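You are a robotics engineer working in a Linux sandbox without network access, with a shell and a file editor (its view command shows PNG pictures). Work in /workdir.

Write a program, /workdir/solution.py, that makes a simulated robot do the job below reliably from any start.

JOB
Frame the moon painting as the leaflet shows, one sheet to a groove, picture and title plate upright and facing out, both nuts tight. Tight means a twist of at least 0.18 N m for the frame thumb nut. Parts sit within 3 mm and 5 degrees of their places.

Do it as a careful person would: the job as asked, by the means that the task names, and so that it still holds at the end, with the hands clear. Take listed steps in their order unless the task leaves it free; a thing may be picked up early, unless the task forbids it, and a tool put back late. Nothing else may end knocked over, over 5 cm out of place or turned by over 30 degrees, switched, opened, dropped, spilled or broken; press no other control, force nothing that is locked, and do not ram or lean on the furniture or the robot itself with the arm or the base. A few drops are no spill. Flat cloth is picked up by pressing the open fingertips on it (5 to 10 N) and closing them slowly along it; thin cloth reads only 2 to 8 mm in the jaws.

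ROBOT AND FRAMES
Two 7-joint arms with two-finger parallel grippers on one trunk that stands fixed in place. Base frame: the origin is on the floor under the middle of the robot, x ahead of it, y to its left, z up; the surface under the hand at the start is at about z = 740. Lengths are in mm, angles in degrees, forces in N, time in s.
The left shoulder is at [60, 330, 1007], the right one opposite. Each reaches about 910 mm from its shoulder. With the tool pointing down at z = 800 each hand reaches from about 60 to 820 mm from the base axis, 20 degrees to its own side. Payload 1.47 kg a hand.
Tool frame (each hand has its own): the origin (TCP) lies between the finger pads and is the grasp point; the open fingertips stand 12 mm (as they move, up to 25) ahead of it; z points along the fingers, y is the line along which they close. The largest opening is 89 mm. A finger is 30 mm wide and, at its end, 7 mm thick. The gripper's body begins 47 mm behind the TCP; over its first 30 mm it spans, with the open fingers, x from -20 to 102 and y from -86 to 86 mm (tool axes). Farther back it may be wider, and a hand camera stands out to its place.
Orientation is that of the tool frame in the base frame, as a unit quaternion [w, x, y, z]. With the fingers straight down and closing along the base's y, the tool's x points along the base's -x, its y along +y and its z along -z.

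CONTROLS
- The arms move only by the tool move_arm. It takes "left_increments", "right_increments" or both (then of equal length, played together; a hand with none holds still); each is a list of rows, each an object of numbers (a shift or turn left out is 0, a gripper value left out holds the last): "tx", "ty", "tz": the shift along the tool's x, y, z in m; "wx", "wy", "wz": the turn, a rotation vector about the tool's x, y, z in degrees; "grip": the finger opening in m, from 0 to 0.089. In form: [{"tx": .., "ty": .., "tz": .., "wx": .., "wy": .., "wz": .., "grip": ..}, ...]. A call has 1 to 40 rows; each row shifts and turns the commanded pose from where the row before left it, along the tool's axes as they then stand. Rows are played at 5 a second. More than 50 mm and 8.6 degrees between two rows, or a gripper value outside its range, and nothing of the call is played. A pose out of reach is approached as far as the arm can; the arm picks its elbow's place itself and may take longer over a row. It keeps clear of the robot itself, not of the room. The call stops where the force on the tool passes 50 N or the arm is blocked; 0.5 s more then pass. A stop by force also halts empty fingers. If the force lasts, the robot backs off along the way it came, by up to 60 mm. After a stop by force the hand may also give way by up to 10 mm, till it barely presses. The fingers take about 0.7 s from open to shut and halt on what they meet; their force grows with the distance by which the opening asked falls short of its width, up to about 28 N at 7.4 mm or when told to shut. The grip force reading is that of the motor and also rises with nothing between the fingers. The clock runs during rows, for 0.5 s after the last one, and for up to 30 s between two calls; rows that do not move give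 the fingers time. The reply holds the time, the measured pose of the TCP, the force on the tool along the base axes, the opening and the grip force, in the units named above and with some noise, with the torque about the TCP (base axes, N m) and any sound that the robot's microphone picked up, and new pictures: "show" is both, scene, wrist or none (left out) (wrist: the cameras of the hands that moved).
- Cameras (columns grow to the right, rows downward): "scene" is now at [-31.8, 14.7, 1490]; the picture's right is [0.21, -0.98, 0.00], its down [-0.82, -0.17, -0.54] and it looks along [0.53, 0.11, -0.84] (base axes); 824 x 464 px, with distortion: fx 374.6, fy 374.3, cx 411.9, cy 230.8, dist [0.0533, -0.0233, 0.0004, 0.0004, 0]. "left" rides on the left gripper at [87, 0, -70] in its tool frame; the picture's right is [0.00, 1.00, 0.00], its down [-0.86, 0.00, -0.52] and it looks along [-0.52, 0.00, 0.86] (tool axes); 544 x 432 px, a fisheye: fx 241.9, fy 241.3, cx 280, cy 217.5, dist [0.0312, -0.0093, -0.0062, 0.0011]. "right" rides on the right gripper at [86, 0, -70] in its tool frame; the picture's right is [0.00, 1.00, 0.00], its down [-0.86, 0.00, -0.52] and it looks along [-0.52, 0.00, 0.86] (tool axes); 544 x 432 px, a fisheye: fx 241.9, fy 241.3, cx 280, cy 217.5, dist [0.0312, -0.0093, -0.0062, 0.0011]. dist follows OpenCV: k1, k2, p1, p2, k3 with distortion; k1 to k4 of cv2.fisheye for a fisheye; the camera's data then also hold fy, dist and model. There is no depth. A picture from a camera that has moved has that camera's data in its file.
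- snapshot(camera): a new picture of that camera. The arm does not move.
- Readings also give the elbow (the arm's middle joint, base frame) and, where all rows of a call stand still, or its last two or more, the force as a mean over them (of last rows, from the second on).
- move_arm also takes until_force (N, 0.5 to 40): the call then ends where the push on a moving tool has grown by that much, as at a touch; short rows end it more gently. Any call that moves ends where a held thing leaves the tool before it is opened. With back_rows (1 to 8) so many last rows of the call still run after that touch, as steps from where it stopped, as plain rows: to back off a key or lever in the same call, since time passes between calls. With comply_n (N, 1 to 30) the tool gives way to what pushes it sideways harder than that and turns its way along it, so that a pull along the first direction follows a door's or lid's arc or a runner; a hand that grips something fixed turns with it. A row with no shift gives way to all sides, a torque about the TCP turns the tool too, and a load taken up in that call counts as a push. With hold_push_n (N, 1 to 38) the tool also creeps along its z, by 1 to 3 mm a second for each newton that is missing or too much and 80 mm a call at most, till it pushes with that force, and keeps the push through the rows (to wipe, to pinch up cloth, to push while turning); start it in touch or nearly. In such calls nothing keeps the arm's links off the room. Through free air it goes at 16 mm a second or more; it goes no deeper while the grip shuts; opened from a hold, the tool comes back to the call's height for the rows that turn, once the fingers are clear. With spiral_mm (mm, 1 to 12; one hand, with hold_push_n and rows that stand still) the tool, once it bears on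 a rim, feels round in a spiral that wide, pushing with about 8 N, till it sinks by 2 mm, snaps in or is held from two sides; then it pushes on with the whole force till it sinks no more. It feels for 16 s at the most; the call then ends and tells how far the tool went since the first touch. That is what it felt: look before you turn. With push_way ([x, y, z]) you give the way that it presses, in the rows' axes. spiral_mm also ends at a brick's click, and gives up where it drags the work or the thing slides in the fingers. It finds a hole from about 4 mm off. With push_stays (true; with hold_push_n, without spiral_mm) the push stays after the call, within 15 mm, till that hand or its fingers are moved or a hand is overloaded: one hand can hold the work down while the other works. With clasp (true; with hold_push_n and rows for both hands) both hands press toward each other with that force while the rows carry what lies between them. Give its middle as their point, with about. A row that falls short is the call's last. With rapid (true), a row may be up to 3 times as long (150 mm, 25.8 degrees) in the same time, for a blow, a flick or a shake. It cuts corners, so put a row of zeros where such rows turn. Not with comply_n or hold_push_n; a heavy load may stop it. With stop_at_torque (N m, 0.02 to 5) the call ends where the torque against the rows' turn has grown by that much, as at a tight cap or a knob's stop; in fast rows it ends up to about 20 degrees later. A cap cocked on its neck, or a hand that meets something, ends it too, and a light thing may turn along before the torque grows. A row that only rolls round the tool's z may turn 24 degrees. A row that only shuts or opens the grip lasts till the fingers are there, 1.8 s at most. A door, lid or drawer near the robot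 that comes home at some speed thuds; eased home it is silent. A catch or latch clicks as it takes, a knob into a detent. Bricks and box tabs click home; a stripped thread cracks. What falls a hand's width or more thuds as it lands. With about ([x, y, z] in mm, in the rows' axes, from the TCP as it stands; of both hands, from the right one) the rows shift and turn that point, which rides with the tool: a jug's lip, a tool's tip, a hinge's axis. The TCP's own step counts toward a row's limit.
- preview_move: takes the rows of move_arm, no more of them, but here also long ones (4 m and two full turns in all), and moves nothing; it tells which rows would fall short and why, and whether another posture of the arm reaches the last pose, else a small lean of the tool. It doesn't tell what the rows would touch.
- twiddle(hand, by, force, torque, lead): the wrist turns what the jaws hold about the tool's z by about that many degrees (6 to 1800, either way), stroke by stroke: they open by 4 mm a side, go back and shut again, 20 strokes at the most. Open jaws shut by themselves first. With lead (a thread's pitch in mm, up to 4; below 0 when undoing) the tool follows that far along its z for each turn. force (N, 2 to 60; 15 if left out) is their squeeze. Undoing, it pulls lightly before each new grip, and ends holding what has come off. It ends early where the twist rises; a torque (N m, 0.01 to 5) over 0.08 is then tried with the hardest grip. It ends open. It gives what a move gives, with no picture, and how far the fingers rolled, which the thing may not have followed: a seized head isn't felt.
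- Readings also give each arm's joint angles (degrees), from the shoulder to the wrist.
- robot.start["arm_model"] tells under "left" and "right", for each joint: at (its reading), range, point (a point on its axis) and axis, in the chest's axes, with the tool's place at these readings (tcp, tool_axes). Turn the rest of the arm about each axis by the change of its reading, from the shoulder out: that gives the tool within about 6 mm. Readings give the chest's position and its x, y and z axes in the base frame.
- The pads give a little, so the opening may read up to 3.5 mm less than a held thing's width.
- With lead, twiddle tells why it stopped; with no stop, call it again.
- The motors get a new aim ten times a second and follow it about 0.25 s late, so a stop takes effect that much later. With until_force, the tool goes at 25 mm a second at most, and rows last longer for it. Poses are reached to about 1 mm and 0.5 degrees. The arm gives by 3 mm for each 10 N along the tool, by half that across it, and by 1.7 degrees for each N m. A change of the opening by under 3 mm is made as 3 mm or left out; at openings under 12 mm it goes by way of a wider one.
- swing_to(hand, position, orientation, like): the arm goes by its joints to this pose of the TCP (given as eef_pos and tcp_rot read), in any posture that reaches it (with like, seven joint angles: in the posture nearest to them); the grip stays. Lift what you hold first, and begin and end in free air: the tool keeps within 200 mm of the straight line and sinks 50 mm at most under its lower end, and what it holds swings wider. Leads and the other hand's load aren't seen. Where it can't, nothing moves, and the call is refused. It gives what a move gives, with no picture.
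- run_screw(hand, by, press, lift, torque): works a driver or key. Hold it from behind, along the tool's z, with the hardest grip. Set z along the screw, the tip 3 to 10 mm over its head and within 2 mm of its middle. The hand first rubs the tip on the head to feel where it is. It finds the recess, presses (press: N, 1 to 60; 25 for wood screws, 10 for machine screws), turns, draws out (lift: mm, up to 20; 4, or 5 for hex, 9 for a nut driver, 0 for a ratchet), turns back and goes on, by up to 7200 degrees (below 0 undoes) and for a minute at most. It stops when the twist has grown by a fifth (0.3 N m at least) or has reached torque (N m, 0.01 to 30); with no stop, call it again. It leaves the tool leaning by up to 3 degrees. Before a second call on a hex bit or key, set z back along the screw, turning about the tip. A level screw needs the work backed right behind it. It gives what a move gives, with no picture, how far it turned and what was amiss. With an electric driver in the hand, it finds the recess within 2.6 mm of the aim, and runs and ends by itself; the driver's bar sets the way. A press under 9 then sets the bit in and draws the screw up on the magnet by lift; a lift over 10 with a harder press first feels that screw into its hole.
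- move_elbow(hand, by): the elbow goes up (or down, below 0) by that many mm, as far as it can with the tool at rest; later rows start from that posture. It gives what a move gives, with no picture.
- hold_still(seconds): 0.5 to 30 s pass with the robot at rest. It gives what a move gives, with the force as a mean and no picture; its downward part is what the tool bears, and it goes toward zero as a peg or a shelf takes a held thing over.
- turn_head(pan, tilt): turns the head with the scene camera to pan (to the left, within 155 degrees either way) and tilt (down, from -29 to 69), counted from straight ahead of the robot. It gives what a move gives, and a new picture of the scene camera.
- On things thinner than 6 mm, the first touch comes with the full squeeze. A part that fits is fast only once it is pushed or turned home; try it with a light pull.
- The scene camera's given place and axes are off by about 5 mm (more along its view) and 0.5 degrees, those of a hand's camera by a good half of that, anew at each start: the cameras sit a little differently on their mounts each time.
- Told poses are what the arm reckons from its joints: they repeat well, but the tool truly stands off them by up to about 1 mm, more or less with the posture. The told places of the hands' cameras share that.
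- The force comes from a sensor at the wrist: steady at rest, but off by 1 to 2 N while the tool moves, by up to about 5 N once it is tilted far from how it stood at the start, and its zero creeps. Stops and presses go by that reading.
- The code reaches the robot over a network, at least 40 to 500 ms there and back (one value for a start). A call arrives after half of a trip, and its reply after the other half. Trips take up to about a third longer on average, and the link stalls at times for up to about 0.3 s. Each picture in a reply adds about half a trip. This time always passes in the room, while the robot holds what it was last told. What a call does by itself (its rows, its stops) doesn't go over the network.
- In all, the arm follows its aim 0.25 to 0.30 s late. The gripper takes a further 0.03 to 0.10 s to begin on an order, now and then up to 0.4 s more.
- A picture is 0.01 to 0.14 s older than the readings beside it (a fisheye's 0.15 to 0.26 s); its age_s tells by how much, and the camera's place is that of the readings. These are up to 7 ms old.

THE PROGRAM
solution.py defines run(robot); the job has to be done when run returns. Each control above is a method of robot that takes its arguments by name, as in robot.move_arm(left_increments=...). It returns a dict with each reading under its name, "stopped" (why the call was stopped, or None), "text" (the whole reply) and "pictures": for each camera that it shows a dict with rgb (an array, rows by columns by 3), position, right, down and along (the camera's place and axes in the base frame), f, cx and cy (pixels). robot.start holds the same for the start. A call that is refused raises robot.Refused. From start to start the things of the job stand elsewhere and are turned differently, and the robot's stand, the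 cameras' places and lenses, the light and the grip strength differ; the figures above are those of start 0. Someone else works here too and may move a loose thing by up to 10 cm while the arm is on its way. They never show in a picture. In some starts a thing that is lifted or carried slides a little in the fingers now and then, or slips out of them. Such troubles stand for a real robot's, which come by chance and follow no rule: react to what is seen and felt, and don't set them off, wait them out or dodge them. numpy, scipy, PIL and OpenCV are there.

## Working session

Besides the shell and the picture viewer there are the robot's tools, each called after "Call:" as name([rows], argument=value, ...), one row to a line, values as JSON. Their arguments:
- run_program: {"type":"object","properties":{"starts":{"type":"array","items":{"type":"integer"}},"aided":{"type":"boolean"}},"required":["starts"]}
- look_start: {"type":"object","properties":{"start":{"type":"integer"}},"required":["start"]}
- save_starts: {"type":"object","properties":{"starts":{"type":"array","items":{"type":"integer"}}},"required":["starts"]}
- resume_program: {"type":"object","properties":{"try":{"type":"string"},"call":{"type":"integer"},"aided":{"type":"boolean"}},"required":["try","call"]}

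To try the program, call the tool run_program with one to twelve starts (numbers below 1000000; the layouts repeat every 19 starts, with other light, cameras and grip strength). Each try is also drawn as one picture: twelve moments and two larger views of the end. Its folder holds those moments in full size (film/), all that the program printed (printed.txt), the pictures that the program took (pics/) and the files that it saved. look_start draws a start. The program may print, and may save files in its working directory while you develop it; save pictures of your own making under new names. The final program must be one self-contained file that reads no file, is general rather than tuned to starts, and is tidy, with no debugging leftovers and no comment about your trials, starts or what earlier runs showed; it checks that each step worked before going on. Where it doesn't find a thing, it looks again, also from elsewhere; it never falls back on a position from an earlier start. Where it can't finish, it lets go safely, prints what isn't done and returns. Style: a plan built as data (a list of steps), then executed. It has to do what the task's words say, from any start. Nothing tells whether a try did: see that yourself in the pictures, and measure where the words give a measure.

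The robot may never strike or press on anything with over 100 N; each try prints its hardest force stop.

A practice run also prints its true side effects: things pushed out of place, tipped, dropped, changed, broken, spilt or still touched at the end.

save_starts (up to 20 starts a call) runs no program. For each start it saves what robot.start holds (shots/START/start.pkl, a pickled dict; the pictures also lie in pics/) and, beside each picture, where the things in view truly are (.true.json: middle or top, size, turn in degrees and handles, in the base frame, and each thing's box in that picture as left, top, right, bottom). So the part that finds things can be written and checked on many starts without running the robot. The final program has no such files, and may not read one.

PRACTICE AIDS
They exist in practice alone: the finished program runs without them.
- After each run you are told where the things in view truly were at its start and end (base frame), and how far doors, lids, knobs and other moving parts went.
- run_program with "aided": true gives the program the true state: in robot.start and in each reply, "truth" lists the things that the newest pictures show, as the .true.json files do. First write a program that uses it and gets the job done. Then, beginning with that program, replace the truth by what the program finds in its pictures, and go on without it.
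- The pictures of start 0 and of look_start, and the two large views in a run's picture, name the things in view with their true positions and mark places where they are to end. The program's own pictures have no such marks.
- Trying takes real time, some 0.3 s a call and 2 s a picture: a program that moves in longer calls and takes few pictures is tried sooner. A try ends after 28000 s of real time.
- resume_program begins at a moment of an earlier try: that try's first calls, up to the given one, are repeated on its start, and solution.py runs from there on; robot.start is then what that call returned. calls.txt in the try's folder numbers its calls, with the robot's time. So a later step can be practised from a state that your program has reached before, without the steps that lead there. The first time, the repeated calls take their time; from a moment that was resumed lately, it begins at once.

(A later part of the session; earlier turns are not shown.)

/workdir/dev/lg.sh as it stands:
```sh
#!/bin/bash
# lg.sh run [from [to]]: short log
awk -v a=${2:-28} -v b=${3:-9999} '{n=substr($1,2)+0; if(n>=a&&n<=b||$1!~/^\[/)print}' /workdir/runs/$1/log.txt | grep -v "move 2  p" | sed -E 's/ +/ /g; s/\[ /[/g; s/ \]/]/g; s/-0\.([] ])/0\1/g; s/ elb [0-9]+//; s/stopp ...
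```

Call:
run_program(starts=[3,9,10,11], aided=true)

```text
start 3: the program ran to its end; ended at 938 s after 454 calls; force stops 0; side effects: none; picture: runs/029_start3/film.png
truly, at the start (base frame, mm): frame foot middle [471.0, 204.0, 829.0], turned -90.0 degrees; grooved frame side middle [579.0, 298.0, 808.0], turned -168.0 degrees; grooved frame side middle [441.0, 25.0, 808.0], turned 64.0 degrees; backing board middle [501.0, 494.0, 808.0], turned -90.0 degrees; moon painting middle [396.0, -85.0, 808.0], turned -90.0 degrees; window mount middle [401.0, 495.0, 808.0], turned -90.0 degrees; acrylic pane middle [501.0, -86.0, 808.0], turned -90.0 degrees; frame top rail middle [356.0, 205.0, 759.0], turned -90.0 degrees; title plate middle [325.0, 15.0, 767.0], turned -90.0 degrees; frame thumb nut middle [384.0, 350.0, 759.0], turned -100.0 degrees; frame thumb nut middle [290.0, 97.0, 759.0], turned -7.0 degrees; picture frame board middle [441.0, 204.0, 757.0], turned -90.0 degrees; picture frame leaflet middle [762.0, 257.0, 873.0], turned -88.0 degrees
truly, at the end (base frame, mm): frame foot middle [472.0, 204.0, 829.0], turned -91.0 degrees; grooved frame side middle [482.0, 285.0, 824.0], turned -91.0 degrees; grooved frame side middle [479.0, 122.0, 824.0], turned 89.0 degrees; moon painting middle [483.0, 203.0, 826.0], turned -91.0 degrees; window mount middle [477.0, 204.0, 826.0], turned -91.0 degrees; acrylic pane middle [471.0, 203.0, 826.0], turned -91.0 degrees; frame top rail middle [481.0, 203.0, 887.0], turned -91.0 degrees; title plate middle [440.0, 204.0, 779.0], turned -91.0 degrees; frame thumb nut middle [481.0, 249.0, 901.0], turned -118.0 degrees; frame thumb nut middle [479.0, 120.0, 901.0], turned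 -97.0 degrees
top rail: the foot is not where it was; looking again.

start 9: the program ran to its end; ended at 2181 s after 1003 calls; force stops 0; side effects: none; picture: runs/029_start9/film.png
truly, at the start (base frame, mm): frame foot middle [520.0, 135.0, 829.0], turned -93.0 degrees; grooved frame side middle [396.0, 353.0, 808.0], turned 33.0 degrees; grooved frame side middle [614.0, 14.0, 808.0], turned -39.0 degrees; backing board middle [560.0, 424.0, 808.0], turned -93.0 degrees; moon painting middle [434.0, -151.0, 808.0], turned -93.0 degrees; window mount middle [460.0, 428.0, 808.0], turned -93.0 degrees; acrylic pane middle [540.0, -156.0, 808.0], turned -93.0 degrees; frame top rail middle [405.0, 140.0, 759.0], turned -93.0 degrees; title plate middle [367.0, -48.0, 767.0], turned -93.0 degrees; frame thumb nut middle [471.0, 289.0, 759.0], turned 88.0 degrees; frame thumb nut middle [325.0, -22.0, 759.0], turned 128.0 degrees; picture frame board middle [490.0, 137.0, 757.0], turned -93.0 degrees
truly, at the end (base frame, mm): frame foot middle [528.0, 130.0, 829.0], turned -95.0 degrees; grooved frame side middle [543.0, 210.0, 824.0], turned -95.0 degrees; grooved frame side middle [529.0, 48.0, 824.0], turned 85.0 degrees; moon painting middle [540.0, 128.0, 826.0], turned -95.0 degrees; window mount middle [533.0, 129.0, 826.0], turned -95.0 degrees; acrylic pane middle [526.0, 129.0, 826.0], turned -95.0 degrees; frame top rail middle [536.0, 130.0, 887.0], turned -95.0 degrees; title plate middle [496.0, 132.0, 779.0], turned -95.0 degrees; frame thumb nut middle [543.0, 212.0, 901.0], turned 68.0 degrees; frame thumb nut middle [537.0, -48.0, 759.0], turned 31.0 degrees
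top rail: the foot is not where it was; looking again.
top rail: the foot is not where it was; looking again.
top rail: the foot is not where it was; looking again.
top rail: the foot is not where it was; looking again.
top rail: the foot is not where it was; looking again.
top rail: the foot is not where it was; looking again.
title plate: the foot is not where it was; looking again.

start 10: the program ran to its end; ended at 1047 s after 555 calls; force stops 0; side effects: none; picture: runs/029_start10/film.png
truly, at the start (base frame, mm): frame foot middle [513.0, 130.0, 829.0], turned -91.0 degrees; grooved frame side middle [604.0, 241.0, 808.0], turned 31.0 degrees; grooved frame side middle [376.0, 23.0, 808.0], turned 128.0 degrees; backing board middle [545.0, 420.0, 808.0], turned -91.0 degrees; moon painting middle [435.0, -158.0, 808.0], turned -91.0 degrees; window mount middle [445.0, 422.0, 808.0], turned -91.0 degrees; acrylic pane middle [541.0, -160.0, 808.0], turned -91.0 degrees; frame top rail middle [392.0, 168.0, 759.0], turned 67.0 degrees; title plate middle [365.0, -57.0, 767.0], turned -91.0 degrees; frame thumb nut middle [510.0, 270.0, 759.0], turned -17.0 degrees; frame thumb nut middle [506.0, -25.0, 759.0], turned -106.0 degrees; picture frame board middle [483.0, 131.0, 757.0], turned -91.0 degrees
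truly, at the end (base frame, mm): frame foot middle [523.0, 124.0, 829.0], turned -96.0 degrees; grooved frame side middle [539.0, 204.0, 824.0], turned -95.0 degrees; grooved frame side middle [522.0, 42.0, 824.0], turned 84.0 degrees; moon painting middle [534.0, 124.0, 826.0], turned -96.0 degrees; window mount middle [528.0, 124.0, 826.0], turned -96.0 degrees; acrylic pane middle [521.0, 124.0, 826.0], turned -96.0 degrees; frame top rail middle [530.0, 123.0, 887.0], turned 84.0 degrees; title plate middle [365.0, -57.0, 767.0], turned -91.0 degrees; frame thumb nut middle [539.0, 206.0, 901.0], turned 28.0 degrees; frame thumb nut middle [522.0, 40.0, 907.0], turned 112.0 degrees
top rail: it slipped out of the left hand; looking again.
right nut: the right hand did not get to its pose; looking again.
Stopped: not found: nut. Not done: right nut, right nut tight, title plate.

start 11: the program ran to its end; ended at 1141 s after 537 calls; force stops 0; side effects: none; picture: runs/029_start11/film.png
truly, at the start (base frame, mm): frame foot middle [526.0, 264.0, 829.0], turned -89.0 degrees; grooved frame side middle [550.0, 105.0, 808.0], turned -134.0 degrees; grooved frame side middle [346.0, 231.0, 808.0], turned -102.0 degrees; backing board middle [549.0, 554.0, 808.0], turned -89.0 degrees; moon painting middle [457.0, -27.0, 808.0], turned -89.0 degrees; window mount middle [449.0, 553.0, 808.0], turned -89.0 degrees; acrylic pane middle [562.0, -26.0, 808.0], turned -89.0 degrees; frame top rail middle [411.0, 262.0, 759.0], turned -89.0 degrees; title plate middle [383.0, 72.0, 767.0], turned -89.0 degrees; frame thumb nut middle [417.0, 426.0, 759.0], turned 162.0 degrees; frame thumb nut middle [628.0, 182.0, 759.0], turned 41.0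 degrees; picture frame board middle [496.0, 263.0, 757.0], turned -89.0 degrees
truly, at the end (base frame, mm): frame foot middle [525.0, 265.0, 829.0], turned -89.0 degrees; grooved frame side middle [534.0, 184.0, 824.0], turned 91.0 degrees; grooved frame side middle [533.0, 347.0, 824.0], turned -89.0 degrees; moon painting middle [537.0, 266.0, 826.0], turned -90.0 degrees; window mount middle [530.0, 266.0, 826.0], turned -89.0 degrees; acrylic pane middle [524.0, 265.0, 826.0], turned -90.0 degrees; frame top rail middle [533.0, 265.0, 887.0], turned -89.0 degrees; title plate middle [383.0, 72.0, 767.0], turned -89.0 degrees; frame thumb nut middle [532.0, 349.0, 901.0], turned 0.0 degrees; frame thumb nut middle [535.0, 182.0, 907.0], turned 121.0 degrees
top rail: the foot is not where it was; looking again.
top rail: the foot is not where it was; looking again.
right nut: the left hand did not get to its pose; looking again.
Stopped: not found: nut. Not done: right nut, right nut tight, title plate.
```

```bash
cd /workdir && W=165 dev/lg.sh 029_start3 0 999 | grep -v "^\[[0-9]*\] t[0-9]* . turn" | cut -c1-165
```

```text
[27] stand backing board [2, 0, 1] sup [0.84, 0.84, 0.29] d [-2.9 0.8 -0.3] err [0.4 -0.2 -0.2] tilt 3.4/3
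[27] stand painting [8, 6, 9] sup [0.58, 0.56, 0.71] d [1.5 0.4 0.3] err [1. -1. 0.4] tilt 0.1/3
[27] stand mount [2, 0, 3] sup [0.77, 0.76, 0.75] d [0.8 1. -0.2] err [-0.9 -0.4 -0.1] tilt 0.0/3
[27] stand pane [6, 7, 9] sup [0.27, 0.54, 0.51] d [2.5 0.7 0.7] err [2. -0.4 0.8] tilt 2.9/3
[27] stand plate [8, 6, 9] sup [0.88, 0.78, 0.76] d [-0.4 0.4 -0.2] err [0.7 -0.5 -0.7] tilt 3.5/0
[27] FOUND [('rail', [-85.0, 1.0, 7.0], 0, True), ('side', [1.0, -178.0, 56.0], 0, True), ('side', [137.0, 95.0, 56.0], 0, True), ('nut', [-59.0, 146.0, 7.0], 0, Tru
[27] TAKE side left pitch 0 w 36 cost 0.0 at [137. 95.2 56.1] tilt 0 to [37.9 82.5 72.] cpu 13
[31] sight SIDE v [12] sup 0.86 n 122 d [-1.4 -0.4 -0.1] 0.2 err [-0.3 -0.7 -0.5] tilt 0.0/0
[33] t111 l move 12 until_=5 p [578.1 297.7 857.9] F [0.3 0. 0.4] T [0.0, 0.05, 0.0] op 60.0 
[34] sight SIDE v [13] sup 0.91 n 122 d [-0.1 -0.1 0.2] 0.5 err [-0.4 -0.8 -0.3] tilt 0.0/0
[39] foot/line_up FOOT v [14] sup 0.88 n 121 d [-0.4 -0.6 0.1] 0.1 err [0.9 -0.7 -0.3] tilt 0.0/0
[39] held v 14 sup 0.80 n 122 x1 d [-0.6 -0.2 -0.4] [0.1 0.3 0] err [1.4 -1.1 0.1] tilt 0.2/1
[40] t131 l move 40 until_=3.5 p [480.4 284.6 900.4] F [0.6 -0.3 -0.9] T [0.06, 0.04, 0.0] op 36.0 
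[41] t134 l move 10 until_=3.5 p [480.9 284.7 878.4] F [-0.4 0.4 -0.7] T [0.09, 0.13, 0.01] op 36.0 row 9: TOUCH 
[42] t135 l move 3 until_=10 p [480.9 284.2 873.9] F [-3.2 -0.3 6.5] T [0.08, 0.1, -0.01] op 36.0 
[42] LOWER side True aim [0. 0.] at [0.3 -1.2 0.7] turn [0. -0.1 -0.1]
[45] foot/check FOOT v [15] sup 0.90 n 225 d [0.6 -0.1 0.] 0.1 err [0.4 -0.9 -0.4] tilt 0.0/0
[45] check SIDE v [15] sup 0.82 n 101 d [0. -0.9 -0.2] 0.2 err [0.3 -1. -0.6] tilt 0.2/0
[45] TAKE side left pitch 0 w 36 cost 0.0 at [1.1 -178.5 56.2] tilt 0 to [37.7 -81.8 72.] cpu 14
[48] sight SIDE v [16] sup 0.84 n 122 d [-0.6 1.3 -0.1] 1.0 err [0.8 1.2 -0.3] tilt 0.1/0
[50] t155 l move 12 until_=5 p [442.6 26.1 857.] F [-0.1 0.2 0.6] T [-0.03, -0.01, 0.0] op 59.7 
[51] sight SIDE v [17] sup 0.87 n 122 d [-0.1 0.4 0.2] 0.1 err [0.7 1.7 -0.1] tilt 0.1/0
[52] t157 l move 1 until_=5 p [441.5 26.8 857.2] F [0. -0.1 0.6] T [0.01, 0.01, 0.01] op 59.7 
[57] foot/line_up FOOT v [18] sup 0.87 n 123 d [0.2 1. -0.1] 0.1 err [0.5 0.1 -0.5] tilt 0.0/0
[57] held v 18 sup 0.74 n 122 x1 d [0.1 -0.2 0.5] [0.1 0.4 0] err [-0.2 1. -0.6] tilt 0.7/0
[58] t168 l move 40 until_=3.5 p [479.4 121.8 1011.6] F [0.7 -0.3 0.4] T [0.06, 0.11, 0.01] op 36.0 row 4: TOUCH 
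[59] t174 l move 3 hold_p=6 spiral=2.5 p [481.3 124.8 1000.5] F [-0.2 -0.2 0.6] T [0.05, -0.02, 0.0] op 36.0 row 3: it sank and bears again, or is held from two side
[60] t176 l move 40 until_=10 p [480. 124.3 999.9] F [0.2 0.2 -0.5] T [0.03, 0.06, 0.0] op 36.0 row 4: TOUCH 
[61] t188 l move 3 hold_p=6 spiral=2.5 p [479.9 123.9 920.2] F [-0.3 0. -0.4] T [0.02, -0.03, 0.0] op 36.0 
[62] t192 l move 17 until_=10 p [480.1 123.5 874.] F [-4.4 1.2 7.7] T [0.0, 0.07, -0.01] op 36.0 
[62] LOWER side True aim [0 0] at [0.7 1.7 0.8] turn [0.3 0. 0.4]
[65] foot/check FOOT v [19] sup 0.95 n 190 d [-0.5 0. -0.3] 0.4 err [0.1 0.2 -0.7] tilt 0.0/0
[65] check SIDE v [19] sup 0.89 n 98 d [0.1 1.3 -0.1] 0.2 err [-0.2 0.7 -0.8] tilt 0.2/0
[65] TAKE backing board left pitch 0 w 2 cost 0.0 at [57.1 290.8 56.2] tilt 3 to [47.4 1. 73.7] cpu 14
[70] stand backing board [20, 21] sup [0.93, 0.36, 0.33] d [-0.6 -0.4 0.3] err [0.8 -0.6 0.1] tilt 4.4/4
[72] t214 l move 7 until_=5 p [505.3 493.4 872.6] F [0.1 0. 0.2] T [-0.01, 0.02, 0.01] op 27.5 
[77] foot/line_up FOOT v [22] sup 0.98 n 185 d [0.4 -0.7 0.2] 0.1 err [0.4 -0.6 -0.3] tilt 0.0/0
[77] held v 22 sup 0.92 n 100 x1 d [0. -0.1 0] [0.1 0. 0.] err [0.9 -0.2 -0.1] tilt 0.3/0
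[78] t232 l move 34 until_=3.5 p [489.8 203.6 905.3] F [0.1 0.2 -0.1] T [-0.03, -0.01, 0.01] op 2.3 
[78] LOWER backing board True aim [0. 0.] at [-0.6 0.1 15.2] turn [-0.1 0.2 -0.3]
[81] foot/check FOOT v [23] sup 0.96 n 184 d [0.2 0.3 0.3] 0.1 err [0.7 -0.2 -0.2] tilt 0.1/0
[81] check SHEET v [23] sup 0.50 n 56 d [0.6 0 0.] 0.2 err [1. -0.3 -0.2] tilt 0.1/0
[81] TAKE painting left pitch 0 w 2 cost 0.0 at [-43.5 -289.6 56.8] tilt 0 to [41.5 0.7 74.3] cpu 15
[86] stand painting [24, 25] sup [0.73, 0.29, 0.2] d [-2.7 0.7 0.2] err [-0.7 -0.2 0.6] tilt 3.5/5
[88] t252 l move 7 until_=5 p [397.2 -85.5 873.7] F [-0.1 0. 0.] T [-0.02, -0.03, 0.02] op 28.1 
[93] foot/line_up FOOT v [26] sup 0.99 n 183 d [0.3 -0.1 0] 0.1 err [0.9 -0.3 -0.5] tilt 0.0/0
[93] held v 26 sup 0.77 n 93 x1 d [0. -0.3 0] [0 0. -0.1] err [0.5 -1.1 0.2] tilt 0.2/0
[94] t271 l move 34 until_=3.5 p [483.1 203.1 904.1] F [-0.4 -0.5 0.] T [0.06, -0.08, 0.01] op 2.3 
[94] LOWER painting True aim [0. 0] at [-0.9 -0.2 13.6] turn [0.1 0.1 -0.1]
[97] foot/check FOOT v [27] sup 0.97 n 186 d [-0.2 0. 0] 0.1 err [0.8 -0.2 -0.5] tilt 0.1/0
[97] check SHEET v [27] sup 1.00 n 52 d [-0.8 0. 0.] 0.9 err [0.3 0.7 -0.5] tilt 1.0/0
[97] TAKE mount left pitch 0 w 2 cost 0.0 at [-44.2 291. 56.3] tilt 0 to [35.2 0.6 73.9] cpu 15
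[102] stand mount [28, 29] sup [0.62, 0.65, 0.28] d [-1.4 0.6 -0.4] err [-1.3 0.2 -0.5] tilt 1.5/5
[104] t291 l move 7 until_=5 p [399.5 495. 871.4] F [0. 0.1 0.] T [-0.04, 0.0, 0.02] op 28.1 
[109] foot/line_up FOOT v [30] sup 0.97 n 185 d [-0.5 -0.4 0.3] 0.1 err [0.2 -0.7 -0.2] tilt 0.1/0
[109] held v 30 sup 0.79 n 94 x1 d [0. -0.2 0] [0. 0. -0.1] err [0.9 -0.1 -0.7] tilt 0.3/0
[110] t303 l move 33 until_=3.5 p [476.8 203.3 996.1] F [0.2 -0.1 0.4] T [0.01, 0.02, 0.01] op 2.3 row 5: TOUCH 
[110] LOWER mount False aim [0 0] at [-0.4 -0.1 106.3] turn [-0.1 0.1 0.1]
[111] BEARS -55 [0.2, 0.4, 2.0, -0.11, 0.06, -0.01]
[114] foot/line_up FOOT v [31] sup 0.96 n 183 d [0.1 0.3 -0.2] 0.1 err [0.3 -0.5 -0.6] tilt 0.0/0
[114] held v 31 sup 0.79 n 94 x1 d [0 0. 0] [0. 0. 0] err [0.9 0.4 -0.3] tilt 0.3/0
[115] t316 l move 34 until_=3.5 p [477.3 204.6 904.7] F [0. -0.1 -0.1] T [-0.01, 0.0, 0.02] op 2.3 
[115] LOWER mount True aim [0 1.2] at [0 1.2 15.4] turn [-0.1 0. 0.1]
[118] foot/check FOOT v [32] sup 0.96 n 191 d [0. -0.2 0.] 0.1 err [0.3 -0.7 -0.4] tilt 0.1/0
[118] check SHEET v [32] sup 1.00 n 51 d [1.1 0 0.] 0.8 err [1.1 -0.7 -0.4] tilt 0.8/0
[118] TAKE pane left pitch 0 w 2 cost 0.0 at [62.5 -289.3 57.2] tilt 3 to [28.1 0.2 74.] cpu 15
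[123] stand pane [33, 34] sup [0.21, 0.58, 0.68] d [0.2 1.6 0.] err [1.2 1.2 0.8] tilt 3.3/4
[125] t336 l move 7 until_=5 p [500.3 -84.3 873.1] F [0. -0.5 -0.3] T [0.06, 0.0, 0.01] op 28.1 
[130] foot/line_up FOOT v [35] sup 0.92 n 183 d [0.5 -0.1 -0.2] 0.2 err [0.9 -0.8 -0.7] tilt 0.0/0
[130] held v 35 sup 0.79 n 100 x1 d [0. -0.1 0] [0.1 0. 0.1] err [0.6 0.5 -0.1] tilt 0.1/0
[131] t348 l move 34 until_=3.5 p [471.8 203.9 997.3] F [-0.2 0. 0.2] T [-0.01, -0.01, 0.01] op 2.3 row 5: TOUCH 
[131] LOWER pane False aim [0. 0.] at [0.8 -0.1 107.8] turn [-0.3 -0.1 -0.3]
[133] BEARS -96 [0.0, 0.5, 2.6, -0.25, 0.03, -0.01]
[136] foot/line_up FOOT v [36] sup 0.92 n 185 d [0 0.5 -0.2] 0.1 err [0.9 -0.2 -0.6] tilt 0.1/0
[136] held v 36 sup 0.82 n 100 x1 d [0. 0 0] [0. 0. 0.] err [0.2 0.7 0.2] tilt 0.2/0
[137] t362 l move 34 until_=3.5 p [470.8 206. 904.9] F [0.1 0. -0.1] T [-0.01, 0.03, 0.01] op 2.3 
[137] LOWER pane True aim [0. 1.5] at [-0.2 1.3 15.3] turn [-0.3 -0.1 0.2]
[140] foot/check FOOT v [37] sup 0.98 n 173 d [-0.3 -0.6 -0.3] 0.1 err [0.6 -1. -0.8] tilt 0.0/0
[140] check SHEET v [37] sup 0.77 n 56 d [-0.1 0. 0.1] 0.2 err [0.8 0.1 -0.7] tilt 0.0/0
[140] TAKE rail left pitch 0 w 40 cost 0.0 at [-84.9 0.6 7.1] tilt 0 to [38.3 -0.1 134.7] cpu 16
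[143] sight RAIL v [38] sup 0.92 n 146 d [-0.7 0.2 0.4] 0.0 err [0.8 -0.3 0.] tilt 0.0/0
[145] t376 l move 7 until_=5 p [357.3 204.5 778.3] F [0.1 -0.3 0.3] T [0.03, 0.03, 0.02] op 64.1 
[146] sight RAIL v [39] sup 0.96 n 135 d [-0.2 0 0.7] 0.0 err [0.5 -0.3 0.7] tilt 0.0/0
[151] foot/line_up FOOT v [40] sup 0.00 n 0 d [0. 0. 0.] 0.0 err [0.6 -0.9 -0.4] tilt 0.0/0
[151] foot/line_up FOOT v [40] sup 0.46 n 122 d [-2.5 0.3 -0.3] 0.0 
[151] foot/line_up FOOT v [40] sup 0.45 n 123 d [0 0.2 0] 0.0 
[151] SAY top rail: the foot is not where it was; looking again.
[153] held v 41 sup 0.84 n 135 x1 d [-0.8 -0.1 -0.3] [0 0.2 0.1] err [0.3 -0.7 0.3] tilt 0.4/0
[155] t403 l move 10 until_=3 p [357.1 203.1 779.] F [0. 0. -0.2] T [-0.01, 0.01, 0.01] op 40.0 row 8: TOUCH 
[185] foot/look_again FOOT v [42, 43, 44] sup 0.90 n 1563 d [0.1 0.3 0] 0.1 err [0.7 -0.6 -0.5] tilt 0.0/0
[185] FOUND [('rail', [-84.0, -1.0, 7.0], 0, True), ('nut', [-59.0, 146.0, 7.0], 0, True), ('nut', [-151.0, -108.0, 7.0], 0, True)] missing []
[185] TAKE rail left pitch -20 w 40 cost 0.0 at [-84.2 -1.2 7.] tilt 0 to [38.3 0.3 135.] cpu 19
[189] sight RAIL v [54] sup 0.94 n 146 d [-0.8 0.2 0.7] 0.0 err [0.4 -0.1 0.2] tilt 0.0/0
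[191] t506 l move 8 until_=5 p [357.4 209.3 777.8] F [-0.5 -0.3 0.4] T [0.04, -0.07, 0.03] op 64.1 
[192] sight RAIL v [55] sup 0.77 n 101 d [0. 0.6 0.5] 0.1 err [0.4 0.5 0.7] tilt 0.0/0
[197] foot/line_up FOOT v [56] sup 1.00 n 35 d [-0.3 0 0.] 0.1 err [0.5 -0.6 -0.4] tilt 0.0/0
[197] held v 56 sup 0.75 n 104 x2 d [-1. -0.1 3.4] [0. 0. 0] err [0.4 -0.8 -0.2] tilt 0.0/0
[200] foot/line_up FOOT v [57] sup 0.94 n 36 d [0.1 -0.1 0.] 0.0 err [0.6 -0.7 -0.4] tilt 0.0/0
[200] held v 57 sup 0.75 n 103 x1 d [-0.6 -0.1 -1.2] [0. 0.3 0] err [0.5 0 0.3] tilt 0.3/0
[201] t521 l move 13 until_=3.5 p [480.7 209.3 932.5] F [-0.2 0.1 -0.6] T [0.07, -0.02, 0.02] op 40.0 row 6: TOUCH 
[202] t530 l move 3 hold_p=6 spiral=2.5 p [480.4 210.5 908.3] F [-0.6 -0.6 0.9] T [-0.01, -0.08, 0.02] op 40.0 row 3: it sank and bears again, or is held from two si
[203] t531 l move 2 until_=10 p [480.8 210.2 908.3] F [-3.8 1.2 7.9] T [-0.19, 0.0, 0.01] op 40.0 
[203] LOWER rail True aim [0. 0] at [0.3 1.6 1.] turn [-0.3 0.2 0.1]
[206] foot/check FOOT v [58] sup 0.96 n 160 d [-0.2 0. -0.6] 0.3 err [0.3 -0.6 -1.1] tilt 0.0/0
[206] check RAIL v [58] sup 0.81 n 126 d [0.7 0.3 1.3] 0.1 err [0. -0.4 0.3] tilt 0.1/0
[206] TAKE nut left pitch 0 w 26 cost 0.0 at [-59.2 145.7 7.] tilt 0 to [37.6 84. 148.4] cpu 22
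[209] sight NUT v [59] sup 0.91 n 44 d [-0.4 -0.2 0] 0.0 err [-0.2 -0.8 -0.5] tilt 0.0/0
[211] t552 l move 7 until_=5 p [384.7 348.7 779.5] F [-0.2 -0.1 1.] T [0.01, -0.03, 0.02] op 46.1 
[212] sight NUT v [60] sup 0.77 n 44 d [0 -0.1 0] 0.0 err [-0.3 -1. -0.5] tilt 0.0/0
[217] foot/line_up FOOT v [61] sup 1.00 n 87 d [0.2 -0.5 0] 0.2 err [0.5 -1.1 -0.5] tilt 0.0/0
[217] held v 61 sup 0.77 n 43 x2 d [-3.5 -0.2 2.8] [0 -0.4 0.] err [1.5 3.6 -4.] tilt 0.4/1
[220] foot/line_up FOOT v [62] sup 1.00 n 89 d [0. 0.2 0.1] 0.0 err [0.5 -1. -0.4] tilt 0.0/0
[220] held v 62 sup 0.82 n 44 x1 d [0 0. -0.1] [0 0. 0] err [1.8 3.9 -4.2] tilt 0.2/1
[221] t571 l move 7 until_=3.5 p [479.6 282.3 932.8] F [0. -0.6 1.6] T [0.09, -0.01, 0.02] op 25.2 row 7: TOUCH 
[221] LOWER nut True aim [0. 0.] at [0 -0.8 8.2] turn [-0.2 -0.3 0.]
[224] foot/check FOOT v [63] sup 1.00 n 90 d [0 -0.1 0.] 0.0 err [0.5 -1.1 -0.4] tilt 0.0/0
[224] check NUT v [63] sup 0.23 n 44 d [0.8 0.4 0.4] 0.0 err [1.7 9.1 1.] tilt 0.0/56
[228] attempt NUT v [64] sup 0.26 n 44 d [0.1 -0.2 0] 0.0 err [1. 8.5 0.5] tilt 0.0/56
[229] t585 l move 8 until_=5 p [481.2 285.7 927.] F [0.3 -0.4 0.6] T [0.04, 0.04, 0.0] op 43.5 
[230] t595 l twid 0 by=1300 force=15 torque=0.25 lead=1.0 p [481.3 283.8 927.2] F [0.2 -0.3 0.9] T [0.02, 0.03, 0.0] op 15.7 the jaws are shut, and hold nothing 
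[230] twiddle t: 594.7 6.1
[236] attempt NUT v [65] sup 0.20 n 44 d [0.7 0.9 -0.1] 0.0 err [2.6 22.6 5.6] tilt 0.0/180
[237] t605 l move 8 until_=5 p [481.4 288.2 932.] F [-0.4 -0.5 1.4] T [0.04, 0.0, -0.01] op 44.1 row 8: TOUCH 
[238] t607 l twid 0 by=1300 force=15 torque=0.25 lead=1.0 p [481.8 287.5 932.] F [0.4 -0.1 0.9] T [0.0, 0.04, 0.0] op 0.0 the jaws are shut, and hold nothing 
[238] twiddle t: 607.3 10.9
[244] attempt NUT v [66] sup 0.08 n 44 d [-0.9 0.2 0.2] 0.0 
[245] t617 l move 8 until_=5 p [479.8 286.9 932.] F [0.2 -0.6 1.] T [0.06, 0.0, 0.01] op 44.1 
[246] t620 l twid 0 by=1300 force=15 torque=0.25 lead=1.0 p [479.8 286.8 932.3] F [0.1 -0.9 0.7] T [0.11, 0.02, 0.01] op 0.0 the jaws are shut, and hold nothing 
[246] twiddle t: 619.7 11.2
[252] attempt NUT v [67] sup 0.04 n 44 d [-0.8 0.3 0.1] 0.0 
[253] t630 l move 8 until_=5 p [480. 287. 932.1] F [-0.2 -0.6 0.6] T [0.07, -0.04, 0.0] op 43.5 
[254] t632 l twid 0 by=1300 force=15 torque=0.25 lead=1.0 p [479.9 287. 932.] F [-0.2 -0.6 0.6] T [0.06, -0.04, 0.0] op 0.0 the jaws are shut, and hold nothing 
[254] twiddle t: 632.1 10.9
[260] attempt NUT v [68] sup 0.04 n 44 d [0.1 0.3 0] 0.0 
[261] t642 l move 8 until_=5 p [481.1 287.2 931.7] F [0.6 -0.4 1.2] T [0.05, 0.07, 0.0] op 43.5 
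[262] t645 l twid 0 by=1300 force=15 torque=0.25 lead=1.0 p [480.9 287.2 931.6] F [0.5 -0.5 0.9] T [0.06, 0.07, 0.0] op 0.0 the jaws are shut, and hold nothing 
[262] twiddle t: 644.6 10.5
[268] attempt NUT v [69] sup 0.15 n 44 d [0.9 0.3 -0.2] 0.0 
[269] t654 l move 8 until_=5 p [481.8 287.4 931.5] F [0. -0.4 2.] T [0.05, 0.01, 0.01] op 43.5 
[270] t657 l twid 0 by=1300 force=15 torque=0.25 lead=1.0 p [481.5 287.1 931.4] F [0.5 -0.1 0.7] T [0.0, 0.07, 0.01] op 0.0 the jaws are shut, and hold nothing 
[270] twiddle t: 657.0 10.3
[276] attempt NUT v [70] sup 0.19 n 44 d [1.2 0.1 -0.2] 0.0 
[277] t667 l move 8 until_=5 p [482.4 286.9 931.5] F [0. -0.4 0.9] T [0.04, 0.0, 0.0] op 43.5 
[278] t669 l twid 0 by=1300 force=15 torque=0.25 lead=1.0 p [482.5 286.9 931.4] F [0. -0.3 0.9] T [0.03, -0.01, 0.0] op 0.0 the jaws are shut, and hold nothing 
[278] twiddle t: 669.4 10.3
[284] attempt NUT v [71] sup 0.18 n 44 d [1.2 0.3 -0.2] 0.0 
[285] t679 l move 8 until_=5 p [482.4 286.8 931.4] F [0. -0.2 1.6] T [0.09, 0.01, -0.01] op 44.4 
[286] t682 l twid 0 by=1300 force=15 torque=0.25 lead=1.0 p [482.2 286.7 931.3] F [-0.4 -0.3 0.9] T [0.03, -0.07, 0.0] op 0.0 the jaws are shut, and hold nothing 
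[286] twiddle t: 681.8 10.2
[289] attempt NUT v [72] sup 0.35 n 44 d [0.6 1.2 -0.3] 0.0 
[289] TAKE nut left pitch 0 w 26 cost 0.0 at [-150.8 -108.5 7.] tilt 0 to [38.2 -84. 149.] cpu 25
[291] sight NUT v [73] sup 0.93 n 44 d [-1.1 0.5 0] 0.0 err [-0.2 -0.6 -0.5] tilt 0.0/0
[293] t696 l move 7 until_=5 p [289.6 96.4 778.9] F [-0.1 -0.6 0.9] T [0.06, -0.02, -0.01] op 43.5 
[294] sight NUT v [74] sup 0.82 n 44 d [-0.7 0 -0.1] 0.0 err [-1. -0.7 -0.5] tilt 0.0/0
[299] foot/line_up FOOT v [75] sup 0.86 n 95 d [1.3 -0.1 0.7] 0.1 err [1.8 -2.2 0.3] tilt 0.0/0
[299] held v 75 sup 0.93 n 44 x1 d [-1. -0.1 0.2] [0. 0.3 0.] err [-0.6 0.7 -0.5] tilt 0.7/0
[300] t710 l move 7 until_=3.5 p [482.1 117. 932.5] F [0.1 -0.2 1.] T [0.02, 0.02, -0.01] op 26.1 row 7: TOUCH 
[301] t715 l move 3 hold_p=6 spiral=2.5 p [479.7 121.2 927.1] F [0.6 -0.2 1.3] T [0.05, 0.04, -0.01] op 25.5 row 3: it sank and bears again, or is held from two side
[302] t716 l move 1 until_=10 p [480.9 121.1 927.1] F [-3.7 2.3 6.6] T [0.08, 0.11, -0.02] op 25.5 
[302] LOWER nut True aim [0. 0.] at [-1.2 3.8 5.1] turn [0.2 0.3 0]
[305] foot/check FOOT v [76] sup 0.93 n 94 d [-0.6 -0.7 0.5] 0.1 err [1.1 -2. 0.] tilt 0.0/0
[305] check NUT v [76] sup 1.00 n 44 d [-0.8 2.2 0.8] 0.2 err [-0.1 -0.7 0.8] tilt 0.2/0
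[309] attempt NUT v [77] sup 0.77 n 44 d [-1.1 2.4 0.3] 0.0 err [-0.4 -0.4 0.4] tilt 0.0/0
[310] t728 l move 8 until_=5 p [479.2 120.1 927.1] F [0.5 -0.4 1.] T [0.04, 0.08, 0.0] op 44.4 
[311] t790 l twid 0 by=1300 force=15 torque=0.25 lead=1.0 p [479.6 120.5 924.4] F [0.6 -0.4 0.9] T [0.03, 0.09, -0.01] op 38.9 
[311] twiddle t: 790.1 2.9
[317] attempt NUT v [78] sup 0.84 n 44 d [-1.5 2.1 0.3] 0.0 err [0.1 0.3 -0.8] tilt 0.0/0
[318] t803 l move 8 until_=5 p [479.5 120.3 924.3] F [0.4 -0.5 0.7] T [0.06, 0.07, 0.0] op 43.5 
[319] t866 l twid 0 by=1300 force=15 torque=0.25 lead=1.0 p [479.6 120. 921.4] F [0.4 -0.5 0.6] T [0.05, 0.06, -0.01] op 38.3 
[319] twiddle t: 866.3 0
[325] attempt NUT v [79] sup 0.89 n 44 d [-1.4 1.4 0.3] 0.0 err [0.3 -0.4 -0.7] tilt 0.0/0
[326] t880 l move 8 until_=5 p [479.8 119.6 921.] F [0.3 -0.7 1.1] T [0.09, 0.06, -0.01] op 43.5 
[327] t897 l twid 0 by=1300 force=15 torque=0.25 lead=1.0 p [479.5 120.3 920.8] F [0.6 -0.8 0.6] T [0.08, 0.12, -0.01] op 38.3 the twist at the wrist rose to the tor
[327] twiddle t: 897.1 0
[330] attempt NUT v [80] sup 0.66 n 44 d [-0.8 1. -0.2] 0.0 err [0.8 -0.8 -0.1] tilt 0.0/0
[330] TAKE plate left pitch 30 w 60 cost 0.0 at [-115.5 -189.6 14.8] tilt 4 to [-1.4 -1.1 27.5] cpu 25
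[333] stand plate [81] sup [1.0, 1.0, 0.94] d [0.5 0.9 0.6] err [1.2 0.4 -0.1] tilt 2.2/0
[335] t911 l move 7 until_=5 p [323.5 15.6 790.8] F [-0.2 -0.3 0.7] T [0.01, 0.04, 0.01] op 80.3 
[336] stand plate [82] sup [0.96, 0.96, 0.88] d [-0.2 0.3 0.3] err [1. 0.7 0.3] tilt 3.6/0
[341] foot/line_up FOOT v [83] sup 0.79 n 113 d [-0.5 1.4 0.1] 0.3 err [0.7 -0.6 -0.4] tilt 0.0/0
[341] held v 83 sup 0.98 n 82 x1 d [0.6 0 -0.2] [0. 0.2 0] err [1.8 0.7 -0.6] tilt 0.1/0
[342] t925 l move 7 until_=3.5 p [438.3 203.6 803.] F [0.7 -0.2 1.1] T [-0.02, 0.06, -0.04] op 60.0 row 7: TOUCH 
[342] LOWER plate True aim [0 0.] at [0.4 -0.3 0.4] turn [-0.1 0.1 0.]
[345] foot/check FOOT v [84] sup 1.00 n 97 d [0.3 0.2 0.4] 0.1 err [1. -0.4 -0.1] tilt 0.0/0
[345] check PLATE v [84] sup 1.00 n 48 d [-0.6 -0.3 0.6] 0.2 err [0.3 -0.3 0.5] tilt 0.1/0
[346] END real 1121 cpu 27 pics 85
```

```bash
cd /workdir && for s in 9 10 11; do echo "=== $s"; W=150 dev/lg.sh 029_start$s 28 9999 | grep -E "LOWER|BEARS|SAY|spiral|END|TAKE" | grep -v "foot is not" | cut -c1-135 | uniq | head -48; done
```

```text
=== 9
[41] t128 l move 3 hold_p=6 spiral=2.5 p [531.3 216.2 920.] F [0.4 0.5 -0.8] T [0.02, -0.02, 0.0] op 35.9 
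[42] LOWER side True aim [0. 0] at [0.5 0.6 1.] turn [0 0.1 0]
[45] TAKE side right pitch -15 w 36 cost 0.0 at [130. -117.4 56.] tilt 0 to [37.6 -81.7 72.3] cpu 14
[59] t182 r move 3 hold_p=6 spiral=2.5 p [525. 50.7 930.9] F [-0.2 -0.1 -0.3] T [-0.05, -0.01, 0.01] op 35.9 
[60] LOWER side True aim [0. 0] at [-0.6 1.9 0.4] turn [-0.3 0.3 0.3]
[63] TAKE backing board left pitch 0 w 2 cost 0.0 at [57.1 291.1 56.1] tilt 3 to [47.9 -0.5 74.3] cpu 14
[77] LOWER backing board True aim [0. 0.] at [-0.1 -0.1 14.3] turn [0 -0.1 -0.2]
[80] TAKE painting left pitch 0 w 2 cost 0.0 at [-45.1 -290.6 57.2] tilt 1 to [41.5 0.8 74.1] cpu 15
[93] LOWER painting False aim [0 0.] at [0.2 -0.3 106.7] turn [0.3 0.1 0.2]
[94] BEARS 80 [-0.3, -0.3, 2.0, 0.16, -0.04, 0.0]
[98] LOWER painting True aim [0 -1.5] at [0.5 -1.4 14.9] turn [0. -0.2 0.2]
[101] TAKE mount left pitch 0 w 2 cost 0.0 at [-44.5 291.1 56.] tilt 0 to [35. 0.9 74.2] cpu 15
[114] LOWER mount False aim [0 0.] at [-0.3 0.5 106.1] turn [0. 0.3 -0.1]
[115] BEARS 48 [-0.2, -0.4, 2.1, 0.1, 0.01, 0.01]
[119] LOWER mount True aim [0 -1.1] at [0.5 -0.9 15.1] turn [-0.1 0.2 -0.1]
[122] TAKE pane left pitch -20 w 2 cost 0.0 at [62.3 -291.5 56.8] tilt 3 to [28.4 0.8 74.1] cpu 16
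[135] LOWER pane False aim [0 0.] at [0.2 0.5 107.3] turn [0.1 -0.1 0.2]
[137] BEARS 50 [0.2, -0.5, 3.0, 0.14, 0.03, -0.01]
[141] LOWER pane True aim [0 -1.1] at [-0.2 -1.7 19.5] turn [0 -0.1 0]
[144] TAKE rail left pitch 0 w 40 cost 0.0 at [-85.1 0.2 7.1] tilt 0 to [38.7 0.9 135.5] cpu 16
[190] TAKE rail right pitch -10 w 40 cost 0.0 at [-86. -0.6 7.1] tilt 0 to [38.3 0.4 134.8] cpu 20
[236] TAKE rail right pitch -10 w 40 cost 0.0 at [-84.6 -1.4 7.1] tilt 0 to [38.2 0.4 134.8] cpu 24
[282] TAKE rail right pitch -10 w 40 cost 0.0 at [-83.2 -1.7 7.] tilt 0 to [38.1 0.4 134.7] cpu 27
[328] TAKE rail right pitch -10 w 40 cost 0.0 at [-80.9 -2.5 7.1] tilt 0 to [38. 0.3 134.7] cpu 31
[374] TAKE rail right pitch -10 w 40 cost 0.0 at [-79.4 -3.3 7.1] tilt 0 to [38.1 0.4 134.6] cpu 34
[420] TAKE rail right pitch -10 w 40 cost 0.0 at [-78. -4.7 7.1] tilt 0 to [38.2 0.3 134.8] cpu 38
[433] t1027 r move 3 hold_p=6 spiral=2.5 p [528.4 130.3 906.8] F [-0.6 0.9 -0.1] T [-0.12, -0.14, -0.04] op 39.9 row 3: it sank and bea
[434] LOWER rail True aim [0. 0.] at [-0.8 1.2 1.4] turn [0.3 -0.1 0.]
[451] TAKE nut left pitch -15 w 26 cost 0.7 at [-26.3 151.7 6.9] tilt 0 to [-130. 170. 7.] cpu 47
[479] TAKE nut left pitch 0 w 26 cost 0.0 at [-130.8 169.2 7.1] tilt 0 to [37.9 83.6 148.7] cpu 52
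[493] t1198 l move 3 hold_p=6 spiral=2.5 p [531.8 220.2 926.9] F [-0.4 -0.6 1.] T [0.06, -0.13, 0.01] op 25.6 row 3: it sank and bears 
[494] LOWER nut True aim [0. 0] at [-1.2 3. 5.7] turn [-0.3 0.3 -0.1]
[522] TAKE nut left pitch 0 w 26 cost 0.0 at [-158.4 -165.9 7.2] tilt 0 to [37.9 -83.6 150.7] cpu 54
[536] LOWER nut True aim [0. 0.] at [0.1 0.3 7.6] turn [-0.1 0. 0.3]
[604] TAKE plate right pitch 30 w 60 cost 0.0 at [-115.6 -190.4 15.1] tilt 4 to [-2.1 0.6 27.5] cpu 55
[651] TAKE plate right pitch 30 w 60 cost 0.0 at [-115.1 -190.6 15.7] tilt 0 to [5.9 -3.6 26.7] cpu 58
[662] LOWER plate True aim [0 0.] at [-0.3 0.1 0.2] turn [-0.2 0 -0.4]
[666] END real 2461 cpu 60 pics 192
=== 10
[41] t129 l move 3 hold_p=6 spiral=2.5 p [521.7 211.1 920.5] F [0. 0.7 -0.5] T [-0.06, -0.03, 0.01] op 36.0 
[42] LOWER side True aim [0. 0] at [0.5 -0.2 1.] turn [0.1 -0.2 -0.4]
[45] TAKE side left pitch 0 w 36 cost 0.0 at [-105.4 -109.7 56.1] tilt 0 to [37.7 -82.3 72.] cpu 15
[59] LOWER side False aim [0. 0.] at [0.4 0.4 3.1] turn [-0.1 0.2 0.1]
[64] t190 l move 3 hold_p=6 spiral=2.5 p [520.5 49.7 922.7] F [0.2 0.1 -0.1] T [-0.02, 0.02, 0.01] op 36.0 
[65] LOWER side True aim [0. 0.] at [1.9 0.3 0.7] turn [-0.1 0.1 0.]
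[68] TAKE backing board left pitch 0 w 2 cost 0.0 at [57.2 289.9 56.5] tilt 3 to [47.5 -0.1 74.2] cpu 16
[81] LOWER backing board True aim [0 0.] at [-0.1 -0.7 15.8] turn [-0.1 0.2 0.1]
[84] TAKE painting left pitch 0 w 2 cost 0.0 at [-44.8 -290.5 57.4] tilt 2 to [40.9 -0.5 74.2] cpu 16
[97] LOWER painting True aim [0. 0] at [0.1 0. 13.9] turn [-0.1 0.1 0.1]
[100] TAKE mount left pitch 0 w 2 cost 0.0 at [-44.1 290.1 56.2] tilt 0 to [34.5 0 74.2] cpu 17
[113] LOWER mount False aim [0. 0.] at [-0.1 -0.4 106.4] turn [0.3 -0.1 0.1]
[114] BEARS 31 [0.4, -1.1, 2.3, 0.07, 0.07, 0.01]
[118] LOWER mount True aim [0. -0.7] at [-0.1 -0.5 15.2] turn [0 0.3 0.2]
[121] TAKE pane left pitch -20 w 2 cost 0.0 at [62.4 -290.1 57.] tilt 3 to [27.9 -0.9 73.9] cpu 17
[134] LOWER pane False aim [0. 0.] at [0.3 -0.6 107.3] turn [0. 0. 0.2]
[139] BEARS 0 [-0.2, -0.1, 0.2, 0.02, -0.02, 0.02]
[143] LOWER pane True aim [0. 0.] at [0.2 -0.4 20.7] turn [0.1 0. 0.1]
[146] TAKE rail left pitch 0 w 40 cost 0.0 at [-92.2 36.2 7.1] tilt 0 to [37.6 -0.5 135.5] cpu 18
[155] SAY top rail: it slipped out of the left hand; looking again.
[183] TAKE rail right pitch -10 w 40 cost 0.0 at [-92.1 36.4 7.1] tilt 0 to [37.8 -0.3 134.9] cpu 21
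[196] t464 r move 3 hold_p=6 spiral=2.5 p [521. 125.1 910.] F [2.7 2.5 -1.] T [-0.06, 0.2, 0.01] op 40.0 row 3: it sank and bears again
[197] LOWER rail True aim [0. 0] at [0.3 -0.2 2.5] turn [0.4 -0.1 0]
[200] TAKE nut left pitch 15 w 26 cost 0.7 at [24.9 139.9 7.] tilt 0 to [-130. 170. 7.] cpu 28
[230] TAKE nut left pitch 0 w 26 cost 0.0 at [-130.9 166.4 7.2] tilt 0 to [39.7 82.6 149.] cpu 32
[243] t595 l move 3 hold_p=6 spiral=2.5 p [522.6 213.4 927.2] F [0.7 0.1 0.5] T [0.01, 0.0, 0.03] op 25.6 row 3: it sank and bears agai
[244] LOWER nut True aim [0. 0] at [-1. 1.5 5.2] turn [0 -0.1 0.2]
[272] TAKE nut right pitch 15 w 26 cost 0.7 at [25.8 -155.2 7.] tilt 0 to [38.5 -84.7 148.8] cpu 33
[287] t829 r move 3 hold_p=6 spiral=2.5 p [516.5 44.4 929.] F [4.5 0.9 6.] T [0.06, -0.03, -0.01] op 25.6 
[288] LOWER nut True aim [0. 0.] at [3.6 -5.5 5.8] turn [-0.2 -0.4 -1.]
[290] SAY right nut: the right hand did not get to its pose; looking again.
[372] SAY Stopped: not found: nut. Not done: right nut, right nut tight, title plate.
[373] END real 1178 cpu 39 pics 111
=== 11
[41] t134 l move 3 hold_p=6 spiral=2.5 p [530.7 345.9 920.8] F [0. 0.2 -0.6] T [-0.03, 0.01, 0.0] op 36.0 
[42] LOWER side True aim [0. 0.] at [-1.1 -0.4 0.5] turn [0.2 0.3 0.]
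[45] TAKE side left pitch 0 w 36 cost 0.0 at [51.7 -159.9 56.] tilt 0 to [37.5 -81.9 72.] cpu 15
[58] t185 l move 3 hold_p=6 spiral=2.5 p [535.8 182.6 920.9] F [-0.4 0.8 -0.7] T [-0.11, -0.05, 0.0] op 36.0 
[59] LOWER side True aim [0. 0.] at [1.2 -0.8 0.5] turn [0.1 0.3 0.3]
[62] TAKE backing board left pitch 0 w 2 cost 0.0 at [57.5 290. 56.] tilt 3 to [47.6 0.2 74.3] cpu 15
[75] LOWER backing board False aim [0. 0.] at [0.6 0.2 107.4] turn [-0.1 0 0.1]
[76] BEARS -50 [0.4, 0.5, 2.2, -0.11, -0.01, 0.02]
[80] LOWER backing board False aim [0. 1.1] at [0.6 1.4 106.2] turn [0. -0.1 0.1]
[81] BEARS 62 [0.0, -0.2, 2.1, 0.13, -0.01, 0.02]
[85] LOWER backing board True aim [0.9 -0.3] at [0.1 -0.2 15.2] turn [-0.2 0.2 0]
[88] TAKE painting left pitch 0 w 2 cost 0.0 at [-44.5 -290.2 55.9] tilt 0 to [40.9 0.2 74.5] cpu 16
[101] LOWER painting True aim [0 0.] at [-0.3 0 14.5] turn [-0.1 -0.2 -0.1]
[104] TAKE mount left pitch 0 w 2 cost 0.0 at [-43.9 290.1 56.5] tilt 0 to [34.1 -0.1 74.3] cpu 16
[117] LOWER mount True aim [0. 0.] at [-0.1 -0.1 14.1] turn [-0.1 0. 0.2]
[120] TAKE pane left pitch 0 w 2 cost 0.0 at [62.3 -289.9 56.8] tilt 3 to [27.4 -0.2 74.] cpu 17
[133] LOWER pane False aim [0. 0] at [0.5 -0.5 106.5] turn [0 0.2 0.1]
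[135] BEARS 43 [0.3, -0.5, 2.6, 0.11, 0.05, 0.01]
[139] LOWER pane True aim [0. -0.9] at [1.3 -0.7 14.8] turn [0.3 -0.1 -0.1]
[142] TAKE rail left pitch 0 w 40 cost 0.0 at [-85. -0.3 6.9] tilt 0 to [37.4 -0.3 135.] cpu 17
[188] TAKE rail left pitch -10 w 40 cost 0.0 at [-82.9 -0.2 7.] tilt 0 to [36.6 0 134.7] cpu 21
[202] LOWER rail False aim [0 0.] at [0.6 -0.5 2.7] turn [-0.3 0. 0.1]
[239] TAKE rail left pitch -10 w 40 cost 0.0 at [-83.1 0.5 7.] tilt 0 to [36.6 0.2 134.8] cpu 24
[253] t630 l move 3 hold_p=6 spiral=2.5 p [533.3 267.9 907.8] F [-1.2 1.3 1.2] T [-0.02, -0.15, 0.04] op 40.0 row 3: it sank and bears 
[254] LOWER rail False aim [0. 0.] at [-0.2 -1.5 2.6] turn [-0.3 0.1 0.1]
[259] t643 l move 3 hold_p=6 spiral=2.5 p [532.8 267.9 907.6] F [-0.2 1.5 0.4] T [-0.23, -0.12, -0.07] op 40.0 row 3: it sank and bears
[260] LOWER rail True aim [0. 0.] at [0.2 -1.6 1.7] turn [-0.3 0 -0.1]
[263] TAKE nut left pitch 0 w 26 cost 0.0 at [-77.3 163.9 7.] tilt 0 to [37.1 83.4 149.] cpu 27
[275] LOWER nut True aim [0. 0.] at [-0.3 -0.2 6.6] turn [0. 0.1 0]
[303] TAKE nut left pitch 0 w 26 cost 0.0 at [130.9 -83.1 6.9] tilt 0 to [38.3 -83.5 148.9] cpu 29
[315] t908 l move 3 hold_p=6 spiral=2.5 p [534.9 182.4 927.] F [-0.8 -3.9 6.9] T [-0.27, -0.05, 0.0] op 26.1 
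[316] LOWER nut True aim [0 0.] at [-0.1 -0.7 5.4] turn [-0.1 0.2 0.7]
[318] SAY right nut: the left hand did not get to its pose; looking again.
[399] SAY Stopped: not found: nut. Not done: right nut, right nut tight, title plate.
[400] END real 1195 cpu 34 pics 124
```

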